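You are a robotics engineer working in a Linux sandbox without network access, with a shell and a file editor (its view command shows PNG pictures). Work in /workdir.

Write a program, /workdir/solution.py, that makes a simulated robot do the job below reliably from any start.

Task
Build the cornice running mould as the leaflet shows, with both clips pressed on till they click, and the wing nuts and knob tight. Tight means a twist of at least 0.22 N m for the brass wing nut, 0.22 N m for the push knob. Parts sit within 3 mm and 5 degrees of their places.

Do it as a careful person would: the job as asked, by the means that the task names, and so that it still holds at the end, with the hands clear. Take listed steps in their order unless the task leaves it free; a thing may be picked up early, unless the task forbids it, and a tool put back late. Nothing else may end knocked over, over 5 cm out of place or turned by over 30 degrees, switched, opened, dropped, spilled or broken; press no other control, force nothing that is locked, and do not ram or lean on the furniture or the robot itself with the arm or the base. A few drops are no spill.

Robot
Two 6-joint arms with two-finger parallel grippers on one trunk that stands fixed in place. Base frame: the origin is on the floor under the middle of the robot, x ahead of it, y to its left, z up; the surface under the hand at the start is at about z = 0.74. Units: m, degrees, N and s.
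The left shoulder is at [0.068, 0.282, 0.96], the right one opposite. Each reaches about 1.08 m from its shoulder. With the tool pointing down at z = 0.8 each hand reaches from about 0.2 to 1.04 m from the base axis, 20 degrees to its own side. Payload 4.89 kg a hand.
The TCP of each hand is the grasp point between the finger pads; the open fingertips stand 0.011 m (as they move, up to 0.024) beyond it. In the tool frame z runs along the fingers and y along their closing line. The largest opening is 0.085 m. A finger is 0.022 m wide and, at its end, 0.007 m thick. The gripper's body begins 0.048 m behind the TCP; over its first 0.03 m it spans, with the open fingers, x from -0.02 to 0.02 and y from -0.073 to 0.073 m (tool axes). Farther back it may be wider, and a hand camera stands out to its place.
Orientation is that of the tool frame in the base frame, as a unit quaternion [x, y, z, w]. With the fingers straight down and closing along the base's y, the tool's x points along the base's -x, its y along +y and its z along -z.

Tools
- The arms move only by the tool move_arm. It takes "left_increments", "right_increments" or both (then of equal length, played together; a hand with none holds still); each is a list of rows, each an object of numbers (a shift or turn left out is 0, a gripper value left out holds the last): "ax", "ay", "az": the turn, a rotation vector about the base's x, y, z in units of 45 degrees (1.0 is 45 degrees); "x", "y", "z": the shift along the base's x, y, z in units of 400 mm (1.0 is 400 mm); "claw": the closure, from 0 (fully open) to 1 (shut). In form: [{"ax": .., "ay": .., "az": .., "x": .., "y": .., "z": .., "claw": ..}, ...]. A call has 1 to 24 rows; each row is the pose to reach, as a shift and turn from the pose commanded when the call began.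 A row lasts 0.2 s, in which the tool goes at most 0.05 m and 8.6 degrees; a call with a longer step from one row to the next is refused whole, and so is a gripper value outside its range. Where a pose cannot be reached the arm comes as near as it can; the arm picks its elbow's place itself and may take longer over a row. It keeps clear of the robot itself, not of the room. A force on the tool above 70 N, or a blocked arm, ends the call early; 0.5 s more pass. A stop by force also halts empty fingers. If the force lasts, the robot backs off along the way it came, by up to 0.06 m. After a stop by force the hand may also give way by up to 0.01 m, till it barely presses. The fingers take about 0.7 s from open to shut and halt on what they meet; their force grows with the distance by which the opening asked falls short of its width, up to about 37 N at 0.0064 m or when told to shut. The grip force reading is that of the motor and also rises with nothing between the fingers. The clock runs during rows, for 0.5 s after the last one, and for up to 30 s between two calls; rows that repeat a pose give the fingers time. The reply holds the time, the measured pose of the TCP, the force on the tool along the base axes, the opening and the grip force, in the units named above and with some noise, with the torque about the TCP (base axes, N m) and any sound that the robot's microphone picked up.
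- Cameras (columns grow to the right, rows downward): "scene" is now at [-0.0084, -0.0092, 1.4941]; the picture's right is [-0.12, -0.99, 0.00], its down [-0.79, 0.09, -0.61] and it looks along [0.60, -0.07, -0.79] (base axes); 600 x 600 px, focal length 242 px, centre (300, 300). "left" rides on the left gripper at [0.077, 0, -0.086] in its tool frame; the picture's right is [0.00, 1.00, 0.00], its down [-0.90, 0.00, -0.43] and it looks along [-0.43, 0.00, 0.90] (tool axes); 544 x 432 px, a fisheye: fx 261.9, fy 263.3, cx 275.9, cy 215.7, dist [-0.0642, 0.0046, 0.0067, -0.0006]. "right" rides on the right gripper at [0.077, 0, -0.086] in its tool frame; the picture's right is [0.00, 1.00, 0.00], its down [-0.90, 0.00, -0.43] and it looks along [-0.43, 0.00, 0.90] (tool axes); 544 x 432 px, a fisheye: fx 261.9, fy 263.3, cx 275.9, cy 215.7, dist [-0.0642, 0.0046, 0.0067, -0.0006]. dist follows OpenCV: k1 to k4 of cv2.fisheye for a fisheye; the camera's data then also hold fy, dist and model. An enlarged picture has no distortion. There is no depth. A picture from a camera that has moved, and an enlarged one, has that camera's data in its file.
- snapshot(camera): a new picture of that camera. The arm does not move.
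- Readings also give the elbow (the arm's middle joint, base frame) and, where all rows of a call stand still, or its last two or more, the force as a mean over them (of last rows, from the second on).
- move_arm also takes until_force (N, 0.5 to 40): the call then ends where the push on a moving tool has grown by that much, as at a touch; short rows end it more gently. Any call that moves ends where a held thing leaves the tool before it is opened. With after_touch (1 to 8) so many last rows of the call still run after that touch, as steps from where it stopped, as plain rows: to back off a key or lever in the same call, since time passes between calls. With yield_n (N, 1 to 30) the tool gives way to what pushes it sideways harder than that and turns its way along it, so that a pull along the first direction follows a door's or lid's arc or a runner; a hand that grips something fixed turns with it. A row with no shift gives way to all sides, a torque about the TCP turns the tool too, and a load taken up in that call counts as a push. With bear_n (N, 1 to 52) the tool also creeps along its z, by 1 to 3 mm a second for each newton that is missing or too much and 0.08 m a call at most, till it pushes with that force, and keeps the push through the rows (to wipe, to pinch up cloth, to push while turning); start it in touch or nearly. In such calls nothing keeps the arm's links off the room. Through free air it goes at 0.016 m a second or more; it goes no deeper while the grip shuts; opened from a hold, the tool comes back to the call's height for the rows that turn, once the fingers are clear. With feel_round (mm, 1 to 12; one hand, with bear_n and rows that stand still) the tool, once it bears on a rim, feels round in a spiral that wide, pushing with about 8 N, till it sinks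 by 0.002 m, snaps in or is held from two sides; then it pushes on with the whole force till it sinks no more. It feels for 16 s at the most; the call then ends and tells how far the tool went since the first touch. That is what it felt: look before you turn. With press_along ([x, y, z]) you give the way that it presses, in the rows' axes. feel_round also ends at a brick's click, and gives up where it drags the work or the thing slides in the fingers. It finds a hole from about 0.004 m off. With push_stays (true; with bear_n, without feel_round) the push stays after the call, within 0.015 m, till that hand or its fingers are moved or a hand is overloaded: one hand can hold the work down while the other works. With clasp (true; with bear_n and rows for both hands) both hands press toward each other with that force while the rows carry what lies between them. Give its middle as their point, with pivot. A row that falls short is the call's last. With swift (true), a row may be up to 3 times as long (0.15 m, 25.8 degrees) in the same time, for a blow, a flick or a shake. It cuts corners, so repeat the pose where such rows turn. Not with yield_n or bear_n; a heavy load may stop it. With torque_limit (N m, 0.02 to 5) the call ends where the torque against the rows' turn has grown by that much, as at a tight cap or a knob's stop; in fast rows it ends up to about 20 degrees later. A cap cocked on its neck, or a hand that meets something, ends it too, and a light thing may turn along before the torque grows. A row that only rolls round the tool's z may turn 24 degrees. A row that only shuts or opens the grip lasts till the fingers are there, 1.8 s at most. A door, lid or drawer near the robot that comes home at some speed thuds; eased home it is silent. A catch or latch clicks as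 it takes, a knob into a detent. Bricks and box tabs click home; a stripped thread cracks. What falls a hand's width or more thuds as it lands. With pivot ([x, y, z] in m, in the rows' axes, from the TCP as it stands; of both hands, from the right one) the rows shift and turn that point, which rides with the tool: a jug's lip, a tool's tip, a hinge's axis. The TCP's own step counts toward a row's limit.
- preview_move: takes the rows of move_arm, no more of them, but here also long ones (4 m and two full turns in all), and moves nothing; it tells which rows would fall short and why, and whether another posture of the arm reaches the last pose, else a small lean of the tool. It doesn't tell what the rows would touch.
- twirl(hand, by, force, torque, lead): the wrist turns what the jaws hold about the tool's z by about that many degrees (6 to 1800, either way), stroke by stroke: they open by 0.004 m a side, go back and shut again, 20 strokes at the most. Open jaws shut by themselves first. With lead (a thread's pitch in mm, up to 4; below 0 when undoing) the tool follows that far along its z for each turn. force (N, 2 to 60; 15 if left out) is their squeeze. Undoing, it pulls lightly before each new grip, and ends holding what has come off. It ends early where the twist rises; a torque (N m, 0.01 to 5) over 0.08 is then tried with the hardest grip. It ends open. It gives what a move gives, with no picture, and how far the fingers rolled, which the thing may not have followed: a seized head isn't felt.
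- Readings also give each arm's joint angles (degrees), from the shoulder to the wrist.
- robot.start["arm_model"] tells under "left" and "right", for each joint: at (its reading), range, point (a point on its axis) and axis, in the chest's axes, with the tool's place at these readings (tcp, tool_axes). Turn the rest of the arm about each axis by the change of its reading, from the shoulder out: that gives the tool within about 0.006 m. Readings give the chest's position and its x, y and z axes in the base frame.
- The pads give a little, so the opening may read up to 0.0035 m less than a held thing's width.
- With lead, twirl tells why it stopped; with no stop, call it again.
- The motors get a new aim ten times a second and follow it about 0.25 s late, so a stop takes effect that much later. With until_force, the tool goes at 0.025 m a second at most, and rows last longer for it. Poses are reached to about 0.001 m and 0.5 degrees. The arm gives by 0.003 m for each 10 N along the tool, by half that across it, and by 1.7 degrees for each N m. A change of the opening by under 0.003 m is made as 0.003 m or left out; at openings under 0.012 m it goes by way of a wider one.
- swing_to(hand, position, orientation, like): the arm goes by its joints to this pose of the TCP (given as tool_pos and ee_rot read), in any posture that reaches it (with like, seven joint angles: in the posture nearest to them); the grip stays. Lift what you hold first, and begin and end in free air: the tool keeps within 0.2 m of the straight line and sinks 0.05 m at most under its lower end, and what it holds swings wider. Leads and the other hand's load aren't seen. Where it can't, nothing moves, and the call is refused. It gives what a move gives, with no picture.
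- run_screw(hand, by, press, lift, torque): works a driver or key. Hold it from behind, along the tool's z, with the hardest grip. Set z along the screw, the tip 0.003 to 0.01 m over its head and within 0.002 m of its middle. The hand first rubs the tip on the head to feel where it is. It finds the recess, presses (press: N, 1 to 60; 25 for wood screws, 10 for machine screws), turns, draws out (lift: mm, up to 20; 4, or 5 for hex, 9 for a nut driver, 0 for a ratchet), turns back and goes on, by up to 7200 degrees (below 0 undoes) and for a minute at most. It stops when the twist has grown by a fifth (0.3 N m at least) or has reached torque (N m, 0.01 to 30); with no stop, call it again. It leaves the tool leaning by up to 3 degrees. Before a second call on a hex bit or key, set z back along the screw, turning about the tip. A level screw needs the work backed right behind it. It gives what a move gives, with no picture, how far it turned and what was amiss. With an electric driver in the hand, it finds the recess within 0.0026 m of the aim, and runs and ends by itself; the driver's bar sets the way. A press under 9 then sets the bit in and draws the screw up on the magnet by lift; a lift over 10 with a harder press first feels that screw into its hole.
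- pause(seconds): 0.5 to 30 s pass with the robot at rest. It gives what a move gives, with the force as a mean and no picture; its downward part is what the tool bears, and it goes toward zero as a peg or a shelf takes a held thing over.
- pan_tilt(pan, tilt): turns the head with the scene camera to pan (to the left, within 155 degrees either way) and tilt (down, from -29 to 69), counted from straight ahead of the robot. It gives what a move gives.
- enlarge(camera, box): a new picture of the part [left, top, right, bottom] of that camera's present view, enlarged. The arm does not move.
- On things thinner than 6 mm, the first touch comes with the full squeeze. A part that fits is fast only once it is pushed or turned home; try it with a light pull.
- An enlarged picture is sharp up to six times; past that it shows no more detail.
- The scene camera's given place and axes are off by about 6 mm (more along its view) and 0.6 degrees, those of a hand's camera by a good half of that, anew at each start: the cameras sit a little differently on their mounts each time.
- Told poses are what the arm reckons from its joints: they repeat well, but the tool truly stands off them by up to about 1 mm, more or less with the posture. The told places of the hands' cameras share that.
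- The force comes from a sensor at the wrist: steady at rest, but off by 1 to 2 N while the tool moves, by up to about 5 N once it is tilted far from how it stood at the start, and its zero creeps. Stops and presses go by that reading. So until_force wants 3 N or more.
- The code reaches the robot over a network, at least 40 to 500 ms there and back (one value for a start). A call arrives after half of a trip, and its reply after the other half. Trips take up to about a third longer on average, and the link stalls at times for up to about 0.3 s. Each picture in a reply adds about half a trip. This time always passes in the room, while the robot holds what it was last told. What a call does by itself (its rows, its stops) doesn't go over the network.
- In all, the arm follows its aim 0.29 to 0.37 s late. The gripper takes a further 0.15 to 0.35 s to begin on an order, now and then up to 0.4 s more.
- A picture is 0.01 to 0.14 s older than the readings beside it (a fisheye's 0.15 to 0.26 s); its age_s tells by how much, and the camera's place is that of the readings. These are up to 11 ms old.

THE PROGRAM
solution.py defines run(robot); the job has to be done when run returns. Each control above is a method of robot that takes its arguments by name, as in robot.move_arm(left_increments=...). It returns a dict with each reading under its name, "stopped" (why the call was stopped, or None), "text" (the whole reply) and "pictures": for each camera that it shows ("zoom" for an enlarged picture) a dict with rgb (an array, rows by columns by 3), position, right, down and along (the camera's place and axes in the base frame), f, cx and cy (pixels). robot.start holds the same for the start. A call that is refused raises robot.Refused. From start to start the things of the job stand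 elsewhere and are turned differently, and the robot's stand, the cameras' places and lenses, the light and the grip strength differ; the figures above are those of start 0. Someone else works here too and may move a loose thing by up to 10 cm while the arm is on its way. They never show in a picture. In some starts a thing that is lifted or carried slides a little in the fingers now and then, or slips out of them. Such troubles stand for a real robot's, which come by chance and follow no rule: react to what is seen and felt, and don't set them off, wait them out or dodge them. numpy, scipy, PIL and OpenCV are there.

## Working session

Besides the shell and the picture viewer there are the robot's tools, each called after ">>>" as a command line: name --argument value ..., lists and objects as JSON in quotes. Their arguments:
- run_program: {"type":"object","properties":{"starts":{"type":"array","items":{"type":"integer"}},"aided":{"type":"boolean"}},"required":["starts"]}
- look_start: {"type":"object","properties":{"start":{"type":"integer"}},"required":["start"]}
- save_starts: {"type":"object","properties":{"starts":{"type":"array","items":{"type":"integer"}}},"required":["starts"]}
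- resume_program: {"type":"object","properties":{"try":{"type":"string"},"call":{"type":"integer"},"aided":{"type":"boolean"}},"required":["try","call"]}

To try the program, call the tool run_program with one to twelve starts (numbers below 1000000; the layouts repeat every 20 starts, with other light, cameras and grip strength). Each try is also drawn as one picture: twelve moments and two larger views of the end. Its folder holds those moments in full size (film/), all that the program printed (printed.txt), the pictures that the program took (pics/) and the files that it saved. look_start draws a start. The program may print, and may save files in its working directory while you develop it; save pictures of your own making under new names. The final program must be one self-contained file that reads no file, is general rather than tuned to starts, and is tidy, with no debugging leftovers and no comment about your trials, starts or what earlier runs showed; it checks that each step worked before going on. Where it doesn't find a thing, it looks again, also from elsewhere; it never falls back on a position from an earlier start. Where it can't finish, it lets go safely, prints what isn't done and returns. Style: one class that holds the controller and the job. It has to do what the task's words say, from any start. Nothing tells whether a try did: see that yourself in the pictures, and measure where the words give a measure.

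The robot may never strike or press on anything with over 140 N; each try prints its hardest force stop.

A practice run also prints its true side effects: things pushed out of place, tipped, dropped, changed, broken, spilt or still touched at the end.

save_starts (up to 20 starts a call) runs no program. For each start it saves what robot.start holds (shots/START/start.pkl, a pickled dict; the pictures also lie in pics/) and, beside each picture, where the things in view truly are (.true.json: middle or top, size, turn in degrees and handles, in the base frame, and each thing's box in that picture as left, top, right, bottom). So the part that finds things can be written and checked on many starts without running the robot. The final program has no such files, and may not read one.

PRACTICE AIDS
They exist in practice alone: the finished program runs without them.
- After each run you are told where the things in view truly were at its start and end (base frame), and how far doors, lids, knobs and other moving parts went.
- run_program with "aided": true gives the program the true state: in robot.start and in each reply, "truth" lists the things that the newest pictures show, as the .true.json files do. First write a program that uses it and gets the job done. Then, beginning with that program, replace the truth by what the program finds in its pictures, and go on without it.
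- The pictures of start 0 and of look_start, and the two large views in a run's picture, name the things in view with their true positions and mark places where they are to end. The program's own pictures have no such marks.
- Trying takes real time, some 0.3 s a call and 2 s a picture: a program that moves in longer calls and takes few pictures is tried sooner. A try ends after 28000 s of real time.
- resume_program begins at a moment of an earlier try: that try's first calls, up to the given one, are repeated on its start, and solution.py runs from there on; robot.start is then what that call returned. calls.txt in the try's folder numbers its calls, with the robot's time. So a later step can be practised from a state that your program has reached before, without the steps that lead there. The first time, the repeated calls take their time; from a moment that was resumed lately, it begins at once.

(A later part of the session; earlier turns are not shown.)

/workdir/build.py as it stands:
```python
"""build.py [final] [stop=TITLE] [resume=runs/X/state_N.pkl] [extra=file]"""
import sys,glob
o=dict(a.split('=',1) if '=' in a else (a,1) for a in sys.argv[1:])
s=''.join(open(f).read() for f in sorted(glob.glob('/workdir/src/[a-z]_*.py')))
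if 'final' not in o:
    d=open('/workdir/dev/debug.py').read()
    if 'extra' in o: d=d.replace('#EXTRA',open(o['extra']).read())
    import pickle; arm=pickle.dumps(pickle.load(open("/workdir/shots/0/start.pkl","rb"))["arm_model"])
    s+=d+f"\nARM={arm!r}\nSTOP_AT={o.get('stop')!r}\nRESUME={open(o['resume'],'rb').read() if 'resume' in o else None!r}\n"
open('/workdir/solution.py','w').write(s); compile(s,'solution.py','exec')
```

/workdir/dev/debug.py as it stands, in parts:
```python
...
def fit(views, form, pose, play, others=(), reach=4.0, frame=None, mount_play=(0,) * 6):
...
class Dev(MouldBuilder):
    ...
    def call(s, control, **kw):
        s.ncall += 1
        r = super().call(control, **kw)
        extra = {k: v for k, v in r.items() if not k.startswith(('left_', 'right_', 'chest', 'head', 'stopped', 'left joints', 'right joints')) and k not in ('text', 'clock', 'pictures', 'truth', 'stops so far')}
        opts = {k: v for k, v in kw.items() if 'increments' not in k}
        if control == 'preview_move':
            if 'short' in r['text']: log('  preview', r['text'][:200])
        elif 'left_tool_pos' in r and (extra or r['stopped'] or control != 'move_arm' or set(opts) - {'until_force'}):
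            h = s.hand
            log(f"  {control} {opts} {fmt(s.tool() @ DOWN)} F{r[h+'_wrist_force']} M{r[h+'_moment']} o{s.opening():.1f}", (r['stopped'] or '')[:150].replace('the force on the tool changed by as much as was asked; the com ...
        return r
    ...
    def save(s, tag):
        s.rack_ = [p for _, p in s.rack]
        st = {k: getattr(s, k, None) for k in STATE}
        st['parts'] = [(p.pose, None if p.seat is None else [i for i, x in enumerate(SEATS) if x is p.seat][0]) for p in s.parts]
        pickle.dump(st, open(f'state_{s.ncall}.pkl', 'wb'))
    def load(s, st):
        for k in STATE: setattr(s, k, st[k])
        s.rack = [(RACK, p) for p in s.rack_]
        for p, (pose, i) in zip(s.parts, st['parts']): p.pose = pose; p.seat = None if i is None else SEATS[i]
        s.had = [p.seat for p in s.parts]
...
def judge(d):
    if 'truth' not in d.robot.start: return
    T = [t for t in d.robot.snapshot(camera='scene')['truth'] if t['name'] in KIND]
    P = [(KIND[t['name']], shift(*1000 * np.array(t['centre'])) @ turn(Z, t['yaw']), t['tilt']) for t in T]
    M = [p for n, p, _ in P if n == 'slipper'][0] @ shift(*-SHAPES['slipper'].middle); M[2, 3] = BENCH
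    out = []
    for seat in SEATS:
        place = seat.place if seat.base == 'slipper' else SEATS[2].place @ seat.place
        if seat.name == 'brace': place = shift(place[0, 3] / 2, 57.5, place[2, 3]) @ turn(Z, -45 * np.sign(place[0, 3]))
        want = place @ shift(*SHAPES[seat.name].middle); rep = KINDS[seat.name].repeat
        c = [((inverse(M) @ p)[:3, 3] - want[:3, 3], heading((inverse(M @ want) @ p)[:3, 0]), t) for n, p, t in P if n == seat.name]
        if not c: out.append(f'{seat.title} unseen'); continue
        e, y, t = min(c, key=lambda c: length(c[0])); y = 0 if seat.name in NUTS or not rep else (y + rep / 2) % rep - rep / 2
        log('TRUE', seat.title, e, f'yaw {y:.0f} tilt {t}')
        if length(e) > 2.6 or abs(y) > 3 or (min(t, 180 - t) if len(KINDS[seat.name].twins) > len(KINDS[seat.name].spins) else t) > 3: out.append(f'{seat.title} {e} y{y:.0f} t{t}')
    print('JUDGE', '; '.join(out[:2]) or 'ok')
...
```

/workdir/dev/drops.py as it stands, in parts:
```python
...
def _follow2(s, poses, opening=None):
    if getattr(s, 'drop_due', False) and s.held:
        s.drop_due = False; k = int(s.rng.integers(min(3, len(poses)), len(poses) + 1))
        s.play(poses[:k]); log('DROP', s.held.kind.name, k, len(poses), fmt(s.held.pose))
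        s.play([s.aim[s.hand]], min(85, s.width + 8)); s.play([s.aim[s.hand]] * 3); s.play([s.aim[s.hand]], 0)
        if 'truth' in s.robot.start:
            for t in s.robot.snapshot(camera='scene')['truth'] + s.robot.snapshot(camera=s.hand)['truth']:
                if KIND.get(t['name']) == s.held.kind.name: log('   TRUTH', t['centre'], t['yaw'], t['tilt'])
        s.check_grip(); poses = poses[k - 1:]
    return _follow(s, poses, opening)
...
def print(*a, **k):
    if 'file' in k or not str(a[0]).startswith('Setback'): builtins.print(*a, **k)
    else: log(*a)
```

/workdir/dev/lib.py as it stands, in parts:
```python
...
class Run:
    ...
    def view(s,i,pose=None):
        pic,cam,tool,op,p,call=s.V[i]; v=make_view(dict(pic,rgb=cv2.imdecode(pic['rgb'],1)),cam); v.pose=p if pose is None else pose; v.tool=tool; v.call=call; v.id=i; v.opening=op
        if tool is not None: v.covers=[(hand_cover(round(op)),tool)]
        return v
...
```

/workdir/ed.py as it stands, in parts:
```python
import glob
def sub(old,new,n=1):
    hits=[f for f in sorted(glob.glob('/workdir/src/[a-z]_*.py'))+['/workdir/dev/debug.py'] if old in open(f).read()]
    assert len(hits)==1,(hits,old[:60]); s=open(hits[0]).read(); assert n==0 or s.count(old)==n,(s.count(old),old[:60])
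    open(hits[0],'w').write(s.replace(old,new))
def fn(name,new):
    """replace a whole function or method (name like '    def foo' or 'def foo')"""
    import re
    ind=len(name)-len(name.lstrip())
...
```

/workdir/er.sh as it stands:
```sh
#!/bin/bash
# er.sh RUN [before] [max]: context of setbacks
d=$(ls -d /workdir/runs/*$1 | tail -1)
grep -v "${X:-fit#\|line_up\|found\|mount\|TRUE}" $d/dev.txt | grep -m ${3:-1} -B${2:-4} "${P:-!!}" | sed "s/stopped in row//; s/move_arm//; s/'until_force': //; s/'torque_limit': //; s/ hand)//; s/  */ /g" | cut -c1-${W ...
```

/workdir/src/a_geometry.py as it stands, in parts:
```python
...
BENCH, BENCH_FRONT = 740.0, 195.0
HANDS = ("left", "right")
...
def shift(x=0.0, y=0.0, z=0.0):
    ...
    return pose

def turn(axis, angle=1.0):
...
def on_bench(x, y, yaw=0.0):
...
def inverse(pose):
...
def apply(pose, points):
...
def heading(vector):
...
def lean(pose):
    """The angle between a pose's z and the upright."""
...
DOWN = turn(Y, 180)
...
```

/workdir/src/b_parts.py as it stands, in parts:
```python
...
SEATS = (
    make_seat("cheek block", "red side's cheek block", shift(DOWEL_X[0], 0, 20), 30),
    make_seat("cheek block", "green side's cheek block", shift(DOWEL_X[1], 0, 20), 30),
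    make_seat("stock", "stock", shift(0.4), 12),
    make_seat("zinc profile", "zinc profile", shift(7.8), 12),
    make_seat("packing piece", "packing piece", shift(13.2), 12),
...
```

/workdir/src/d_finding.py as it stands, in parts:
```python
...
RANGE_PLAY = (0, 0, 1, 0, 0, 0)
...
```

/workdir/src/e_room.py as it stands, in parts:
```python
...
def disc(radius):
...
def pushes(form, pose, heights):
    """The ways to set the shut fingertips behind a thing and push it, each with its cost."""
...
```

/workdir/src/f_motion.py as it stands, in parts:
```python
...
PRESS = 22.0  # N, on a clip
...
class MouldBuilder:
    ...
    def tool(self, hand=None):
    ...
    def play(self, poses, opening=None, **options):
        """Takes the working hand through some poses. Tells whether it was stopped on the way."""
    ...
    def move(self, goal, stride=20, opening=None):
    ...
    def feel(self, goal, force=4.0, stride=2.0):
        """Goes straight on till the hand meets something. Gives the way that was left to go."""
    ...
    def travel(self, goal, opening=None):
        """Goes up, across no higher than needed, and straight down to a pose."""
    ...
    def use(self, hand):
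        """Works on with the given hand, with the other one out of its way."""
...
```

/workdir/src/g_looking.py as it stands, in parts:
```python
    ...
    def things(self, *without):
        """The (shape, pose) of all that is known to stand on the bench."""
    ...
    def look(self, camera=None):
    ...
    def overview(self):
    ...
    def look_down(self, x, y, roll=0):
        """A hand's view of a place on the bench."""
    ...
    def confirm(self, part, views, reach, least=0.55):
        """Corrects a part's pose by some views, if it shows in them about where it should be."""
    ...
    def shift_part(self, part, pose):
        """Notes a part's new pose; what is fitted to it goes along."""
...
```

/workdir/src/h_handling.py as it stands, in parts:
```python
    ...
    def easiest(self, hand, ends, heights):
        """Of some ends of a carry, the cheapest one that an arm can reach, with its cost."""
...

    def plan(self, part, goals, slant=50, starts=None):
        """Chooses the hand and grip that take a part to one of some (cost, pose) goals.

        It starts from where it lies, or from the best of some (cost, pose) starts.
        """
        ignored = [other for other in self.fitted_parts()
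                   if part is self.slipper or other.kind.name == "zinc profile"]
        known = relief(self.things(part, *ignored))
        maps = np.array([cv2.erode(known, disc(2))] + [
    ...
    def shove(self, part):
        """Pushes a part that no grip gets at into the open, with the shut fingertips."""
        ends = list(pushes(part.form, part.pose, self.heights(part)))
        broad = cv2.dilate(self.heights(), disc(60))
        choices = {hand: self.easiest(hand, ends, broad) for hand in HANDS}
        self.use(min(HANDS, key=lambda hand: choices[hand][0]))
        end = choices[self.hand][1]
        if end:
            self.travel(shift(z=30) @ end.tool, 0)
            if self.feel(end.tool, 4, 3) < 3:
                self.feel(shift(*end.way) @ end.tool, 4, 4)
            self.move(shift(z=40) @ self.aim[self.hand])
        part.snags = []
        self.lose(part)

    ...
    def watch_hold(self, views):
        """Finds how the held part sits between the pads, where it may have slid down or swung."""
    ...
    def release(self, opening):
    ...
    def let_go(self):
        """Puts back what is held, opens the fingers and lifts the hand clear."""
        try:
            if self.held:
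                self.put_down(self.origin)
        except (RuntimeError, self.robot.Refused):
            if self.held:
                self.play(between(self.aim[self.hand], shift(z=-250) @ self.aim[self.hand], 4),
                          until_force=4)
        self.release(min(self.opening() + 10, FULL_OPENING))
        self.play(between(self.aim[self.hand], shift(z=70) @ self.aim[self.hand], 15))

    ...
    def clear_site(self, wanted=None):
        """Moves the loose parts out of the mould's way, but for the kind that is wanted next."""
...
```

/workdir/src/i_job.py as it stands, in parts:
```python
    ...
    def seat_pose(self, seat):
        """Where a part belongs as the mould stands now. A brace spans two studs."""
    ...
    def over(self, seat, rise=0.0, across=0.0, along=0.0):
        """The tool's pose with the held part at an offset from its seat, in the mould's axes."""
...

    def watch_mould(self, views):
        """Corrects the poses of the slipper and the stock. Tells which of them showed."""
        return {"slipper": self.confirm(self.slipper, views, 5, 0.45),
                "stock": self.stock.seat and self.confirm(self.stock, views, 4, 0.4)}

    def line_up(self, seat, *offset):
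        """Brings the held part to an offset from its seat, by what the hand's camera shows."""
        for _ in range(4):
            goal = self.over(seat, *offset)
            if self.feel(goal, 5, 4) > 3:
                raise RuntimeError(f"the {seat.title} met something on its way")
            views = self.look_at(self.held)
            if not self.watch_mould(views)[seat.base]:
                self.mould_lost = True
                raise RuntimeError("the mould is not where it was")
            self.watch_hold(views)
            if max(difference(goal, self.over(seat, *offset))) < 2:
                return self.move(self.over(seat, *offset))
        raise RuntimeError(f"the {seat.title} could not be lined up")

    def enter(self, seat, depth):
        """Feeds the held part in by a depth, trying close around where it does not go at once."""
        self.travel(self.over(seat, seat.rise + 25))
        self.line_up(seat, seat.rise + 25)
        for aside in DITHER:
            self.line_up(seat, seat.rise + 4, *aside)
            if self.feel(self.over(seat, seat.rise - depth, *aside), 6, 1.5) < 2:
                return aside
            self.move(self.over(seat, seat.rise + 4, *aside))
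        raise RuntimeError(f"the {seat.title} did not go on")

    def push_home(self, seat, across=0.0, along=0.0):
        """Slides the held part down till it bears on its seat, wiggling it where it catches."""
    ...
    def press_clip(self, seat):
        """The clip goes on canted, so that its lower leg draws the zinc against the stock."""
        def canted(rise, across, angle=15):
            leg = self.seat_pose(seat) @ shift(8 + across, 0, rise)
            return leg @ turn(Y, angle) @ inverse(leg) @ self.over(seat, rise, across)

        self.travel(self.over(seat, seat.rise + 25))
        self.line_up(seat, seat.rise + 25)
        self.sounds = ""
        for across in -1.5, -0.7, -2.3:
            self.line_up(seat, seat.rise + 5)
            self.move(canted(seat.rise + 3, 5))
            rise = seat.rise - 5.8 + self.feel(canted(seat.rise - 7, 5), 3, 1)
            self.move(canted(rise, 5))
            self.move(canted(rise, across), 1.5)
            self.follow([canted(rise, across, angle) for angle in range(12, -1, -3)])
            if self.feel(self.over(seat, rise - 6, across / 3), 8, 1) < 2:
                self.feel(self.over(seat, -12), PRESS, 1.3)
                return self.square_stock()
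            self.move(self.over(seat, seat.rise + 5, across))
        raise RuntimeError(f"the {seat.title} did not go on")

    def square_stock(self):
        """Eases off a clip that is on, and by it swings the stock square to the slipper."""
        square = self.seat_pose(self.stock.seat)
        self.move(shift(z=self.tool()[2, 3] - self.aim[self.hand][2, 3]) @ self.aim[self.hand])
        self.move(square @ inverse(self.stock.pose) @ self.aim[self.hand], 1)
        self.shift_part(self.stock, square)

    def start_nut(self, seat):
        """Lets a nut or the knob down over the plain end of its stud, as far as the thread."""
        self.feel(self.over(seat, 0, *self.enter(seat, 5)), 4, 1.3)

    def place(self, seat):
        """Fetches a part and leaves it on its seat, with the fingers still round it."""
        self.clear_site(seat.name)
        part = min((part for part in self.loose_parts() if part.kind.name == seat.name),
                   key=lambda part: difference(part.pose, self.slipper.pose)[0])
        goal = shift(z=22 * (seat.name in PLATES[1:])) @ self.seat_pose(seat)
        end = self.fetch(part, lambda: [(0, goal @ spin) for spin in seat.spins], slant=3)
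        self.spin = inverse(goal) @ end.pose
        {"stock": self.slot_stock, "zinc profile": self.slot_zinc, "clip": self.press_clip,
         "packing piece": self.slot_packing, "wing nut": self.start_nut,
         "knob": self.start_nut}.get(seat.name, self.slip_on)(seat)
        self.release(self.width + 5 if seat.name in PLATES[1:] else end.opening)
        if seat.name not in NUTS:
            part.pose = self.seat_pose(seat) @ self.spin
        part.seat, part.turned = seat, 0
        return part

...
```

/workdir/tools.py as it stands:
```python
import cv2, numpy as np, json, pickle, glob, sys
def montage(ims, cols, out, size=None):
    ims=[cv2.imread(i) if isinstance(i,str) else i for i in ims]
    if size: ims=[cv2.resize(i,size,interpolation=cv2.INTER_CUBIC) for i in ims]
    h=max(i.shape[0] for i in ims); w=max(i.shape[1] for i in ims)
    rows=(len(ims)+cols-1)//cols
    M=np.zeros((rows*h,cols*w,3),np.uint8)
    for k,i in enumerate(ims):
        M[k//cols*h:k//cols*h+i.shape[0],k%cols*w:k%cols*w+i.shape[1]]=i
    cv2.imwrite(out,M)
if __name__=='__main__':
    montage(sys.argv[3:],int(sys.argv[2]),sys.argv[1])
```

```bash
cd /workdir; cat > dev/t20.py <<'E'
exec(open('/workdir/dev/lib.py').read())
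for name in sys.argv[1:]:
  for d in sorted(glob.glob(f'runs/{name}*')):
    out=[]
    for f in sorted(glob.glob(d+'/state_*.pkl'),key=lambda f:int(f.split('_')[-1][:-4])):
        P=pickle.load(open(f,'rb'))['parts']
        if P[1][1] is not None:
            n=sum(p[1] is not None for p in P); e=apply(inverse(P[0][0])@P[1][0],[(0,0,0),(0,168,0)])[:,0]-0.4
            if not out or not out[-1].startswith(f'{n}:'): out.append(f'{n}:{e[1]:.1f}')
    T=[l.split('clip')[1].split('yaw')[0] for l in open(d+'/dev.txt') if 'TRUE outer' in l]
    print(d[-2:],' '.join(out),T)
E
python3 dev/t20.py 026; P="slipped" X="line_up\|found\|mount\|confirm" ./er.sh 026_start44 7 1
```

```text
41 3:-0.8 4:-0.9 5:-0.8 6:-0.7 7:-0.4 8:-0.3 9:0.0 10:-0.9 11:-0.3 12:-1.5 13:-0.8 14:-0.3 [' [ 0.3 -0.6  0.2] ']
42 3:-1.0 4:-1.3 5:-1.3 6:0.0 7:-0.5 8:0.6 9:-1.3 10:-0.9 11:-1.0 12:-1.3 13:-1.7 14:-1.7 [' [1.3 0.  0.2] ']
44 3:-0.8 4:-1.3 5:-0.7 6:-1.1 7:-0.9 8:-1.6 9:-2.0 10:-1.4 [' [-6.5 -0.   0.2] ']
46 3:-3.3 4:-3.3 5:-2.9 6:-1.2 7:-0.1 8:-1.3 9:2.2 10:-1.3 11:-0.2 12:-0.7 13:-1.5 14:0.2 [' [-0.3 -0.6  0.2] ']
48 3:0.6 4:0.0 5:-0.0 6:0.3 7:-0.2 8:-0.7 9:-1.1 10:-1.3 11:0.2 12:-0.8 13:-2.1 14:-0.9 [' [-0.2  0.1  0.2] ']
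50 3:0.2 4:-0.2 5:-0.4 6:0.4 7:-0.2 8:1.5 9:-0.9 10:-0.4 11:-0.5 12:-0.7 13:-0.9 14:-0.5 [' [-0.7 -1.   0.2] ']
51 3:0.7 4:-0.1 5:-0.2 6:-0.5 7:-0.2 8:-0.1 9:-1.1 10:-0.3 11:2.5 12:-2.2 13:-2.4 14:-2.1 [' [-0.6 -0.1  0.2] ']
53 3:0.1 4:-0.1 5:0.0 6:0.6 7:-0.6 8:-0.8 9:-1.1 10:0.1 11:0.7 12:-0.8 13:-0.6 14:-0.2 [' [-0.7 -1.   0.2] ']
55 3:1.5 4:0.8 5:0.3 6:0.9 7:-1.4 8:-0.1 9:-2.1 10:-2.6 11:-1.4 12:-1.5 13:-1.9 14:-2.0 [' [-2.7 -1.   0.2] ']
56 3:-1.8 4:-2.4 5:-2.4 6:-0.8 7:-0.1 8:-2.5 9:-1.9 10:-2.2 11:-2.3 12:-3.0 13:-2.0 14:-0.9 [' [-1.6  0.   0.2] ']
[71 145s] put_down (530.0,-238.0,0.0 y-150.0 l0.0)
[75 155s] plan brace (475.1,-94.4,0.0 y91.6 l0.0) -> right c5.7 w24 o46 (474.6,-79.4,25.6 y91.6 l0.0) (531.0,-308.0,25.6 y0.0 l0.0)
[81 163s] fit#22 measured brace s0.89/0.86 n732 d[-1.6 0.1 -1. ] r[ 1. -0.2 -0.2]
[81 163s] fit#23 measured brace s0.89/0.86 n732 d[-0. -0. -0.] r[ 0. -0. -0.]
[81 163s] fit#24 measured brace s0.88/0.83 n732 d[0.1 0.5 0. ] r[-0. 0. 0.1]
[85 172s] take brace True o24.0
[86 174s] {} (507.0,-158.6,55.7 y59.7 l0.1) F[0.2, 0.6, 0.6] M[-0.09, 0.02, 0.0] o0.0 6 (right: the held thing left the tool; the commanded pose is now the measured one 
[86 174s] !! follow the brace slipped out of the fingers (507.0,-158.6,55.7 y59.7 l0.1) (530.9,-308.0,50.5 y0.0 l0.0)
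```

```bash
cd /workdir; sed -n "/STEP red side's brace/,/Setback/p" runs/026_start44/dev.txt | grep -v "measured\|watch_hold\|confirm \(clip\|wing\|knob\|brace\)" | sed 's/stopped in row//; s/move_arm//; s/until_force//; s/ hand)//; s/confirm//; s/  */ /g' | cut -c1-130 | head -50; grep TRUE runs/026_start44/dev.txt | head -10 | cut -d' ' -f4- | paste - -
```

```text
[417 662s] STEP red side's brace
[420 667s] plan brace (582.1,-93.7,0.0 y78.4 l0.0) -> left c2.6 w24 o46 (582.1,-93.7,25.6 y-101.6 l0.0) (423.3,109.7,110.6 y-46.8 
[430 683s] take brace True o24.0
[434 688s] fit#206 slipper s0.85/0.85 n276 d[ 1.6 -0.8 0. ] r[0. 0. 0.1]
[434 688s] fit#207 stock s0.83/0.82 n188 d[ 0.1 -0.7 0. ] r[0. 0. 0.1]
[435 690s] line_up (59,) err [-0.4 -0. 0.3]
[438 692s] fit#210 slipper s0.88/0.87 n250 d[0. 0.4 0. ] r[0. 0. 0.]
[438 692s] fit#211 stock s0.83/0.81 n182 d[-0.1 -0.1 0. ] r[ 0. 0. -0.]
[439 694s] line_up (38, 0, 0) err [0.1 0.6 0.2]
[440 698s] enter (0, 0)
[442 702s] {'': 8} (424.1,108.9,110.7 y-46.7 l0.0) F[-0.2, -0.8, 1.1] M[0.07, -0.09, -0.02] o24.0 8 (left: touch 
[442 702s] push_home short -0.1
[445 705s] fit#214 slipper s0.82/0.82 n163 d[-0.2 -0.3 0. ] r[ 0. 0. -0.]
[445 705s] fit#215 stock s0.82/0.82 n140 d[0.2 0.1 0. ] r[ 0. 0. -0.]
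[445 705s] STEP green side's brace
[448 709s] plan brace (516.7,-308.7,0.0 y0.3 l0.0) -> right c2.1 w24 o46 (516.7,-308.7,25.6 y0.3 l0.0) (421.2,-6.3,120.6 y43.6 l0.
[458 723s] take brace True o24.0
[462 728s] fit#220 slipper s0.89/0.88 n276 d[-1.3 1.2 0. ] r[0. 0. 0.1]
[462 728s] fit#221 stock s0.95/0.94 n62 d[-0.7 -0.1 0. ] r[ 0. 0. -0.2]
[463 731s] line_up (51,) err [-0.2 -0.3 0.1]
[466 733s] fit#224 slipper s0.91/0.90 n260 d[-0. -0.1 0. ] r[ 0. 0. -0.]
[466 733s] fit#225 stock s0.92/0.91 n98 d[-2.1 0.1 0. ] r[0. 0. 0.1]
[467 735s] line_up (30, 0, 0) err [ 0.2 -0.1 -0.4]
[468 738s] {'': 6} (418.6,-6.1,132.3 y44.4 l0.1) F[-0.1, -0.1, 1.8] M[-0.03, 0.0, -0.01] o24.0 14 (right: touch 
[472 741s] fit#228 slipper s0.92/0.92 n248 d[-0.1 0. 0. ] r[0. 0. 0.]
[472 741s] fit#229 stock s0.91/0.90 n100 d[ 0. -0.1 0. ] r[ 0. 0. -0.]
[475 743s] fit#232 slipper s0.89/0.88 n226 d[-0.5 0.4 0. ] r[0. 0. 0.]
[475 743s] fit#233 stock s0.85/0.84 n102 d[-1.3 -0.2 0. ] r[ 0. 0. -0.1]
[476 745s] line_up (30, 0, 0) err [ 0.2 -0.1 0.1]
[477 748s] enter (0, 0)
[478 750s] {'': 6} (418.4,-4.2,131.5 y44.5 l4.4) F[-0.4, 0.6, 1.3] M[-0.07, -0.07, 0.02] o24.0 2 (right: touch 
[479 751s] {'': 8} (418.4,-4.1,131.5 y44.5 l4.4) F[-0.4, 0.8, 1.0] M[-0.1, -0.06, 0.02] o24.0 5 (right: touch 
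[483 758s] {'': 6} (418.7,-4.1,131.4 y44.8 l6.4) F[-0.2, 0.7, 1.7] M[-0.15, 0.09, 0.03] o24.0 2 (right: touch 
[484 759s] {'': 8} (418.5,-3.8,130.7 y44.7 l7.3) F[0.1, 0.7, 0.5] M[-0.04, -0.04, 0.03] o24.0 5 (right: touch 
[488 766s] {'': 8} (418.3,-3.7,130.6 y45.0 l8.9) F[-0.3, 0.0, 0.4] M[0.0, -0.04, 0.01] o24.0 4 (right: touch 
[492 773s] {'': 8} (418.1,-4.2,130.2 y44.7 l10.1) F[-0.9, 0.7, 0.4] M[-0.12, -0.07, 0.06] o24.0 5 (right: touch 
[496 780s] {'': 8} (418.4,-4.2,130.0 y44.5 l11.3) F[-1.3, 0.2, 0.2] M[-0.09, -0.08, 0.02] o24.0 5 (right: touch 
[499 785s] !! push_home the green side's brace did not go home o24.0
[504 795s] {'': 4} (522.2,-309.7,25.6 y0.5 l17.5) F[-1.3, 0.1, 0.4] M[-0.03, -0.23, 0.01] o24.0 6 (right: touch 
[505 796s] put_down (516.4,-308.1,0.0 y0.2 l0.0)
[507 799s] STEP green side's brace
[509 799s] plan brace (516.4,-308.1,0.0 y0.2 l0.0) -> right c1.8 w24 o46 (516.4,-308.1,25.6 y0.2 l0.0) (417.3,-5.0,120.6 y44.5 l0.
[519 813s] take brace True o24.0
[523 818s] fit#251 slipper s0.90/0.89 n282 d[-0.8 -2. 0. ] r[ 0. 0. -0.7]
[523 818s] fit#252 stock s0.85/0.85 n102 d[1. 1.7 0. ] r[0. 0. 1.1]
[524 821s] line_up (51,) err [ 0. -0.2 -0.3]
[527 823s] fit#255 slipper s0.91/0.90 n233 d[-0.1 0.2 0. ] r[0. 0. 0.]
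[527 823s] fit#256 stock s0.90/0.89 n102 d[0.4 0. 0. ] r[0. 0. 0.1]
[528 825s] line_up (30, 0, 0) err [-0.4 -0.4 0.2]
[529 828s] {'': 6} (416.3,-6.9,137.1 y44.0 l0.5) F[-0.2, 0.3, 1.4] M[-0.02, -0.06, 0.04] o24.0 13 (right: touch 
red side's cheek block [-0.6 -0.2  0. ] yaw 0 tilt 0	green side's cheek block [-0.7  0.7  0. ] yaw 2 tilt 0
stock [-2.8 -0.   0.5] yaw 2 tilt 0	zinc profile [-2.2 -0.6 -0.5] yaw 2 tilt 0
packing piece [-0.2 -0.3  0. ] yaw 2 tilt 0	inner clip [-2.3  0.1  0.2] yaw 3 tilt 0
outer clip [-6.5 -0.   0.2] yaw 2 tilt 0	red pillar [-0.1 -1.  -0.5] yaw 0 tilt 0
green pillar [-0.9  1.  -0.5] yaw 0 tilt 0	red side's brace [-1.6 -0.5  0. ] yaw 2 tilt 0
```

```bash
cd /workdir; sed -n '/^def fit(/,/^$^$/p' src/c_vision.py | head -64; P="!!" X="line_up\|found\|mount\|confirm" ./er.sh 026_start53 6 1
```

```text
def fit(views, form, pose, play, others=(), reach=4.0, frame=None, mount_play=(0,) * 6):
    """Moves a shape till its edges lie on those in the views.

    play tells how far the shape may be off along and about the axes of the frame (level, at
    its middle, if left out). With mount_play, the camera's place on its mount is fitted too.
    Gives the pose, the mount's correction, and the number of edge samples and their share found.
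    """
    if frame is None:
        frame = shift(*apply(pose, form.middle))
    scale = np.concatenate([play, mount_play])
    state, start, mount = np.zeros(12), pose, np.eye(4)
    for stage, width in enumerate((3, 3, 2.5, 2, 1.5, 1.5)):
        normal, pull, found = np.eye(12), -state, []
        moved = [moved_view(view, mount) for view in views]
        if stage in (0, 2):
            shown = [visible_edges(view, form, pose, others) for view in moved]
        for view, edges in zip(moved, shown):
            if not len(edges):
                continue
            points = apply(pose, edges[:, 0])
            pixels, along, across = edge_lines(view, pose, edges)
            density = view.focal[0] / length(points - view.pose[:3, 3])
            grain = max(1.0, 0.25 * np.median(density))
            if stage == 0:
                pixels += best_shift(view, pixels, across, int(reach * np.median(density)) + 1)
            span = width * grain
            planes, offset, clarity = seek_edges(view, pixels, along, across, span)
            normals = planes @ view.pose[:3, :3].T * density[:, None]
            miss = ((points - view.pose[:3, 3]) * normals).sum(1)
            rates = scale * np.hstack([leverage(frame, points, normals),
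                                       -leverage(view.pose, points, normals)])
            weight = clarity ** 2 / (1 + (offset / (0.5 * span)) ** 2) ** 2 / span ** 2
            normal += rates.T @ (rates * weight[:, None])
            pull -= rates.T @ (weight * miss)
            found.append(clarity * np.exp(-0.5 * (offset / grain) ** 2))
        state = state + np.linalg.solve(normal, pull)
        pose = nudge(frame, (state * scale)[:6]) @ start
        mount = nudge(np.eye(4), (state * scale)[6:])
    count = sum(map(len, found))
    return SimpleNamespace(pose=pose, mount=mount, count=count,
                           support=sum(map(sum, found)) / max(count, 20),
                           weakest=min((share.mean() for share in found), default=0))


def moved_view(view, mount):
    return SimpleNamespace(**{**vars(view), "pose": view.pose @ mount})
[401 618s] push_home short 0.2
[404 621s] STEP red side's brace
[406 621s] plan brace (281.4,137.9,0.0 y91.9 l0.0) -> left c3.4 w24 o46 (280.9,152.9,25.6 y-88.1 l0.0) (522.1,82.7,110.6 y45.2 l0.0)
[413 628s] fit#174 measured brace s0.89/0.88 n662 d[-0.1 -0.4 -0.3] r[-0.3 2. 0.1]
[413 628s] fit#175 measured brace s0.89/0.86 n662 d[-0. 0. 0.] r[-0. 0.4 -0. ]
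[413 628s] fit#176 measured brace s0.88/0.84 n658 d[0.1 0. 0. ] r[0. 0. 0.]
[416 635s] !! take the fingers did not close on the brace o0.0
```

```bash
cd /workdir; cat > tmp/e.py <<'E'
from ed import *
fn("    def watch_mould",'''
    def watch_mould(self, views):
        """Corrects the poses of the slipper and of the stock, which can swing and slide across.

        Tells which of them showed.
        """
        stock, shown = self.stock, ["slipper"] * int(self.confirm(self.slipper, views, 5, 0.45))
        if stock.seat:
            pose = stock.pose @ shift(y=-(inverse(self.slipper.pose) @ stock.pose)[1, 3])
            result = fit(views, stock.form, pose, (4, 0.3, 0, 0, 0, 3), self.things(stock), 4, pose,
                         RANGE_PLAY)
            if result.support > 0.4:
                self.shift_part(stock, result.pose)
                shown.append("stock")
        return shown
''')
sub('''            if not self.watch_mould(views)[seat.base]:''','''            if seat.base not in self.watch_mould(views):''')
sub('''                self.feel(self.over(seat, -12), PRESS, 1.3)
                return self.square_stock()
''','''                self.feel(self.over(seat, -12), PRESS, 1.3)
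                eased = shift(z=self.tool()[2, 3] - self.aim[self.hand][2, 3])
                return self.move(eased @ self.aim[self.hand])
''')
fn("    def square_stock",'''
    def square_stock(self):
        """Swings the stock square to the slipper, by shutting the fingers on its outer clip."""
        def pinch(yaw):
            return self.slipper.pose @ shift(1.7, 168, 100) @ turn(Z, yaw) @ DOWN

        end = self.handiest([SimpleNamespace(cost=0, tool=pinch(yaw), yaw=yaw) for yaw in (90, -90)])
        if end:
            self.travel(shift(z=70) @ end.tool, 45)
            if "slipper" in self.watch_mould([self.look()]) and self.feel(pinch(end.yaw), 5, 4) < 2:
                self.play([self.aim[self.hand]], 0)
                self.release(45)
                self.shift_part(self.stock, self.seat_pose(self.stock.seat))
''')
sub('''    def plan(self, part,''','''    def handiest(self, ends):
        """The cheapest of some ends that either arm can reach, if any. That arm is put to use."""
        heights = cv2.dilate(self.heights(), disc(60))
        choices = {hand: self.easiest(hand, ends, heights) for hand in HANDS}
        self.use(min(HANDS, key=lambda hand: choices[hand][0] + 0.3 * (hand != self.hand)))
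        return choices[self.hand][1]

    def plan(self, part,''')
sub('''        ends = list(pushes(part.form, part.pose, self.heights(part)))
        broad = cv2.dilate(self.heights(), disc(60))
        choices = {hand: self.easiest(hand, ends, broad) for hand in HANDS}
        self.use(min(HANDS, key=lambda hand: choices[hand][0]))
        end = choices[self.hand][1]
''','''        end = self.handiest(list(pushes(part.form, part.pose, self.heights(part))))
''')
sub('''        self.clear_site(seat.name)
''','''        self.clear_site(seat.name)
        if seat.name == "brace":
            self.square_stock()
''')
sub('''6, 1.5) < 2:
                return aside
''','''6, 1.5) < 2:
                if seat.name == "brace":
                    self.watch_hold([self.look()])
                if lean(self.held.pose) < 2.5:
                    return aside
''')
sub("""M[2, 3] = BENCH
""","""M[2, 3] = BENCH
    N = sorted([p[:3, 3] for n, p, _ in P if n == 'wing nut' and p[2, 3] > 840], key=lambda p: p[2])
    if len(N) == 2: M = on_bench(*((N[0] + N[1] + M[:3, 3]) / 3)[:2], heading(N[1] - N[0]))
""")
E
PYTHONPATH=. python3 tmp/e.py; python3 - <<'E'
import re,glob,numpy as np
E
sed -n '/^def clip_marks/,/^WING/p' src/b_parts.py | head -3; cat src/a_geometry.py | sed -n '1,100p' | grep -v '^$' | grep "^def \|^[A-Z]" 
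```

```text
def clip_marks():
    """The rims of the two orange patches on the stock."""
    top = PLATE_TOP + 0.1
Lengths are in millimetres and angles in degrees; a pose is a 4 x 4 matrix. The mould's frame
X, Y, Z = np.eye(3)
BENCH, BENCH_FRONT = 740.0, 195.0
HANDS = ("left", "right")
def shift(x=0.0, y=0.0, z=0.0):
def turn(axis, angle=1.0):
def on_bench(x, y, yaw=0.0):
def inverse(pose):
def apply(pose, points):
def turn_between(start, end):
def difference(start, end):
def heading(vector):
def lean(pose):
def length(vectors):
def unit(vectors):
def wrap(angle):
DOWN = turn(Y, 180)
def box(xs, ys, zs):
def lathe(profile, x=0.0, y=0.0, sides=24):
def sheet(thickness, outline):
def edge_samples(a, b, normal_1, normal_2, spacing):
```

```bash
cd /workdir; cat > dev/x_plates.py <<'E'
exec(open('/workdir/dev/drops.py').read()) if False else None
E
sed 's/^DROP_P = .*/DROP_P = {"stock": 1, "zinc profile": 1, "packing piece": 1}/; s/k = int(s.rng.integers(min(3, len(poses)), len(poses) + 1))/k = int(s.rng.integers(4, min(11, len(poses)) + 1))/' dev/drops.py > dev/x_plates.py; cat >> dev/x_plates.py <<'E'
def _set_out(s):
    s.site = s.slipper.pose; s.clear_site = lambda *a: None
    for seat in SEATS[2:5]:
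        s.seat = seat; s.save('x')
        try: s.place(seat)
        except RuntimeError as e: s.let_go()
        part = [p for p in s.parts if p.kind.name == seat.name][0]
        if part.last is not None: s.look_down(*part.last[:2] + (30, 0))
        s.overview()
    raise KeyboardInterrupt
Dev.set_out = _set_out
def judge(d): pass
E
python3 build.py extra=dev/x_plates.py
```

```text
(no output)
```

>>> run_program --starts '[23,24,27,28]' --aided true

```text
start 23: the program ran to its end; ended at 249 s after 120 calls; force stops 0; side effects: none; picture: runs/027_start23/film.png
truly, at the start (base frame, m): mould slipper middle [0.287, 0.119, 0.8], turned -104.0 degrees; cheek block middle [0.457, 0.197, 0.76], turned -121.0 degrees; cheek block middle [0.474, -0.331, 0.76], turned 71.0 degrees; mould stock middle [0.435, 0.31, 0.811], turned -90.0 degrees; zinc cornice profile middle [0.435, 0.37, 0.794], turned -90.0 degrees; packing piece middle [0.37, 0.43, 0.805], turned -90.0 degrees; red pillar middle [0.553, -0.037, 0.772], turned 168.0 degrees; brace middle [0.46, -0.167, 0.745], turned 79.0 degrees; green pillar middle [0.581, -0.235, 0.777], turned 167.0 degrees; brace middle [0.571, -0.189, 0.745], turned -121.0 degrees; saddle clip middle [0.609, 0.194, 0.751], turned -68.0 degrees; saddle clip middle [0.524, 0.124, 0.751], turned -152.0 degrees; brass wing nut middle [0.314, -0.137, 0.75], turned 91.0 degrees; brass wing nut middle [0.456, 0.093, 0.75], turned 143.0 degrees; push knob middle [0.295, -0.272, 0.763], turned -159.0 degrees; cornice middle [0.47, -0.41, 0.757], turned -6.0 degrees
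truly, at the end (base frame, m): mould slipper middle [0.287, 0.119, 0.8], turned -104.0 degrees; cheek block middle [0.457, 0.197, 0.76], turned -121.0 degrees; cheek block middle [0.474, -0.331, 0.76], turned 71.0 degrees; mould stock middle [0.412, 0.137, 0.767], turned -17.0 degrees; zinc cornice profile middle [0.435, 0.369, 0.795], turned -90.0 degrees; packing piece middle [0.375, 0.391, 0.795], turned -90.0 degrees; red pillar middle [0.553, -0.037, 0.772], turned 168.0 degrees; brace middle [0.46, -0.167, 0.745], turned 79.0 degrees; green pillar middle [0.581, -0.235, 0.777], turned 167.0 degrees; brace middle [0.571, -0.189, 0.745], turned -121.0 degrees; saddle clip middle [0.609, 0.194, 0.751], turned -68.0 degrees; saddle clip middle [0.516, 0.086, 0.751], turned -152.0 degrees; brass wing nut middle [0.314, -0.137, 0.75], turned 91.0 degrees; brass wing nut middle [0.456, 0.093, 0.75], turned 143.0 degrees; push knob middle [0.295, -0.272, 0.763], turned -159.0 degrees; running mould leaflet middle [0.774, 0.087, 0.873], turned -91.0 degrees

start 24: the program ran to its end; ended at 220 s after 120 calls; force stops 0; side effects: none; picture: runs/027_start24/film.png
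truly, at the start (base frame, m): mould slipper middle [0.365, 0.053, 0.8], turned -92.0 degrees; cheek block middle [0.249, -0.12, 0.76], turned -90.0 degrees; cheek block middle [0.293, -0.264, 0.76], turned 79.0 degrees; mould stock middle [0.435, 0.26, 0.811], turned -90.0 degrees; zinc cornice profile middle [0.435, 0.32, 0.794], turned -90.0 degrees; packing piece middle [0.37, 0.38, 0.805], turned -90.0 degrees; red pillar middle [0.413, -0.242, 0.772], turned -149.0 degrees; brace middle [0.474, -0.094, 0.745], turned -89.0 degrees; green pillar middle [0.592, 0.037, 0.777], turned 128.0 degrees; brace middle [0.582, -0.094, 0.745], turned -102.0 degrees; saddle clip middle [0.528, 0.109, 0.751], turned 82.0 degrees; saddle clip middle [0.529, 0.036, 0.751], turned -116.0 degrees; brass wing nut middle [0.27, 0.064, 0.75], turned 178.0 degrees; brass wing nut middle [0.233, -0.024, 0.75], turned 116.0 degrees; push knob middle [0.359, -0.192, 0.763], turned 113.0 degrees; running mould leaflet middle [0.745, 0.124, 0.873], turned -89.0 degrees
truly, at the end (base frame, m): mould slipper middle [0.36, 0.04, 0.8], turned -90.0 degrees; cheek block middle [0.249, -0.12, 0.76], turned -90.0 degrees; cheek block middle [0.293, -0.264, 0.76], turned 79.0 degrees; mould stock middle [0.457, 0.151, 0.76], turned 180.0 degrees; zinc cornice profile middle [0.452, 0.268, 0.814], turned -90.0 degrees; packing piece middle [0.395, 0.354, 0.797], turned -89.0 degrees; red pillar middle [0.413, -0.242, 0.772], turned -149.0 degrees; brace middle [0.474, -0.094, 0.745], turned -89.0 degrees; green pillar middle [0.592, 0.037, 0.777], turned 128.0 degrees; brace middle [0.582, -0.094, 0.745], turned -102.0 degrees; saddle clip middle [0.493, 0.034, 0.751], turned -1.0 degrees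; saddle clip middle [0.529, 0.036, 0.751], turned -116.0 degrees; brass wing nut middle [0.27, 0.064, 0.75], turned 178.0 degrees; brass wing nut middle [0.233, -0.024, 0.75], turned 116.0 degrees; push knob middle [0.359, -0.192, 0.763], turned 113.0 degrees; running mould leaflet middle [0.745, 0.124, 0.873], turned -89.0 degrees

start 27: the program ran to its end; ended at 319 s after 174 calls; force stops 0; side effects: none; picture: runs/027_start27/film.png
truly, at the start (base frame, m): mould slipper middle [0.355, 0.06, 0.8], turned -90.0 degrees; cheek block middle [0.261, -0.071, 0.76], turned 115.0 degrees; cheek block middle [0.265, 0.123, 0.76], turned 23.0 degrees; mould stock middle [0.435, 0.26, 0.811], turned -90.0 degrees; zinc cornice profile middle [0.435, 0.32, 0.794], turned -90.0 degrees; packing piece middle [0.37, 0.38, 0.805], turned -90.0 degrees; red pillar middle [0.534, 0.166, 0.751], turned -4.0 degrees; brace middle [0.532, 0.111, 0.745], turned -2.0 degrees; green pillar middle [0.503, -0.211, 0.777], turned -156.0 degrees; brace middle [0.647, -0.221, 0.745], turned 9.0 degrees; saddle clip middle [0.605, 0.156, 0.751], turned -38.0 degrees; saddle clip middle [0.485, 0.203, 0.751], turned 125.0 degrees; brass wing nut middle [0.575, -0.119, 0.75], turned -76.0 degrees; brass wing nut middle [0.236, -0.304, 0.75], turned -176.0 degrees; push knob middle [0.448, -0.072, 0.763], turned -107.0 degrees; running mould leaflet middle [0.753, 0.102, 0.873], turned -93.0 degrees
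truly, at the end (base frame, m): mould slipper middle [0.355, 0.055, 0.8], turned -90.0 degrees; cheek block middle [0.261, -0.071, 0.76], turned 115.0 degrees; cheek block middle [0.265, 0.123, 0.76], turned 23.0 degrees; mould stock middle [0.442, 0.189, 0.783], turned -96.0 degrees; zinc cornice profile middle [0.443, 0.269, 0.814], turned -90.0 degrees; packing piece middle [0.458, 0.329, 0.804], turned -91.0 degrees; red pillar middle [0.534, 0.163, 0.751], turned -4.0 degrees; brace middle [0.532, 0.111, 0.745], turned -2.0 degrees; green pillar middle [0.503, -0.211, 0.777], turned -156.0 degrees; brace middle [0.647, -0.221, 0.745], turned 9.0 degrees; saddle clip middle [0.605, 0.156, 0.751], turned -38.0 degrees; saddle clip middle [0.481, 0.208, 0.751], turned 133.0 degrees; brass wing nut middle [0.575, -0.119, 0.75], turned -76.0 degrees; brass wing nut middle [0.236, -0.304, 0.75], turned -176.0 degrees; push knob middle [0.448, -0.072, 0.763], turned -107.0 degrees; running mould leaflet middle [0.753, 0.102, 0.873], turned -93.0 degrees

start 28: the program ran to its end; ended at 210 s after 120 calls; force stops 0; side effects: none; picture: runs/027_start28/film.png
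truly, at the start (base frame, m): mould slipper middle [0.347, 0.024, 0.8], turned -94.0 degrees; cheek block middle [0.265, -0.376, 0.76], turned -79.0 degrees; cheek block middle [0.535, -0.35, 0.76], turned 26.0 degrees; mould stock middle [0.435, 0.21, 0.811], turned -90.0 degrees; zinc cornice profile middle [0.435, 0.27, 0.794], turned -90.0 degrees; packing piece middle [0.37, 0.33, 0.805], turned -90.0 degrees; red pillar middle [0.536, -0.002, 0.772], turned 80.0 degrees; brace middle [0.586, -0.266, 0.745], turned 177.0 degrees; green pillar middle [0.228, -0.061, 0.777], turned -145.0 degrees; brace middle [0.575, -0.109, 0.745], turned -83.0 degrees; saddle clip middle [0.267, 0.087, 0.751], turned -132.0 degrees; saddle clip middle [0.483, 0.0, 0.751], turned 10.0 degrees; brass wing nut middle [0.435, -0.368, 0.75], turned 26.0 degrees; brass wing nut middle [0.341, -0.147, 0.75], turned -5.0 degrees; push knob middle [0.283, -0.227, 0.763], turned -175.0 degrees; running mould leaflet middle [0.738, 0.071, 0.873], turned -97.0 degrees
truly, at the end (base frame, m): mould slipper middle [0.346, 0.021, 0.8], turned -94.0 degrees; cheek block middle [0.265, -0.376, 0.76], turned -79.0 degrees; cheek block middle [0.535, -0.35, 0.76], turned 26.0 degrees; mould stock middle [0.439, 0.12, 0.798], turned -114.0 degrees; zinc cornice profile middle [0.452, 0.132, 0.809], turned -115.0 degrees; packing piece middle [0.451, 0.333, 0.756], turned 98.0 degrees; red pillar middle [0.536, -0.002, 0.772], turned 80.0 degrees; brace middle [0.586, -0.266, 0.745], turned 177.0 degrees; green pillar middle [0.228, -0.061, 0.777], turned -145.0 degrees; brace middle [0.575, -0.109, 0.745], turned -83.0 degrees; saddle clip middle [0.267, 0.087, 0.751], turned -132.0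 degrees; saddle clip middle [0.483, 0.0, 0.751], turned 10.0 degrees; brass wing nut middle [0.435, -0.368, 0.75], turned 26.0 degrees; brass wing nut middle [0.341, -0.147, 0.75], turned -5.0 degrees; push knob middle [0.283, -0.227, 0.763], turned -175.0 degrees; running mould leaflet middle [0.738, 0.071, 0.873], turned -97.0 degrees
```

```bash
cd /workdir; for s in 23 24 27 28; do grep "DROP\|TRUTH" runs/027_start$s/dev.txt | uniq | cut -d' ' -f3- | sed 's/  */ /g; s/TRUTH//; s/DROP//' | paste - - | cut -c1-130; done; cat > dev/t14.py <<'E'
exec(open('/workdir/dev/lib.py').read())
ims=[]
for s in 23,24,27,28:
    R=Run(f'027_start{s}')
    i=[i for i,v in enumerate(R.V) if v[1]=='scene'][-3]
    ims+=[cv2.resize((255*(R.view(i).rgb[...,::-1].clip(0,255)/255)**.7).astype('u1'),(440,440))]
cv2.imwrite('tmp/a.png',np.hstack(ims))
E
python3 dev/t14.py
```

```text
 stock 9 15 (334.9,188.3,100.3 y-97.9 l0.3)	  [0.412, 0.137, 0.767] -17.0 90
 zinc profile 5 16 (372.0,325.2,82.1 y-92.2 l0.4)	  [0.435, 0.37, 0.794] -90.0 0
 packing piece 6 19 (384.2,354.0,83.0 y-92.3 l1.7)	  [0.375, 0.391, 0.795] -90.0 25
 stock 6 14 (382.0,188.6,111.3 y-90.7 l0.4)	  [0.457, 0.151, 0.76] 180.0 88
 zinc profile 5 16 (386.6,267.5,81.6 y-90.2 l0.0)	  [0.452, 0.268, 0.814] -90.0 10
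 packing piece 4 20 (384.2,354.7,81.6 y90.3 l0.2)	  [0.395, 0.354, 0.797] -89.0 0
 stock 4 14 (375.1,232.9,82.6 y-89.5 l0.1)	  [0.442, 0.189, 0.783] -96.0 51
 zinc profile 5 16 (384.5,267.4,82.3 y-90.1 l0.3)	  [0.443, 0.269, 0.814] -90.0 10
 packing piece 5 19 (394.4,328.1,82.5 y-89.7 l0.2)	  [0.458, 0.329, 0.804] -91.0 90
 stock 5 13 (373.0,176.4,104.9 y-90.9 l0.4)	  [0.44, 0.123, 0.798] -113.0 24
 zinc profile 9 15 (380.3,124.2,123.0 y-92.6 l0.3)	  [0.452, 0.132, 0.809] -115.0 64
 packing piece 6 18 (396.8,250.6,82.0 y-91.3 l0.2)	  [0.451, 0.333, 0.756] 98.0 90
```

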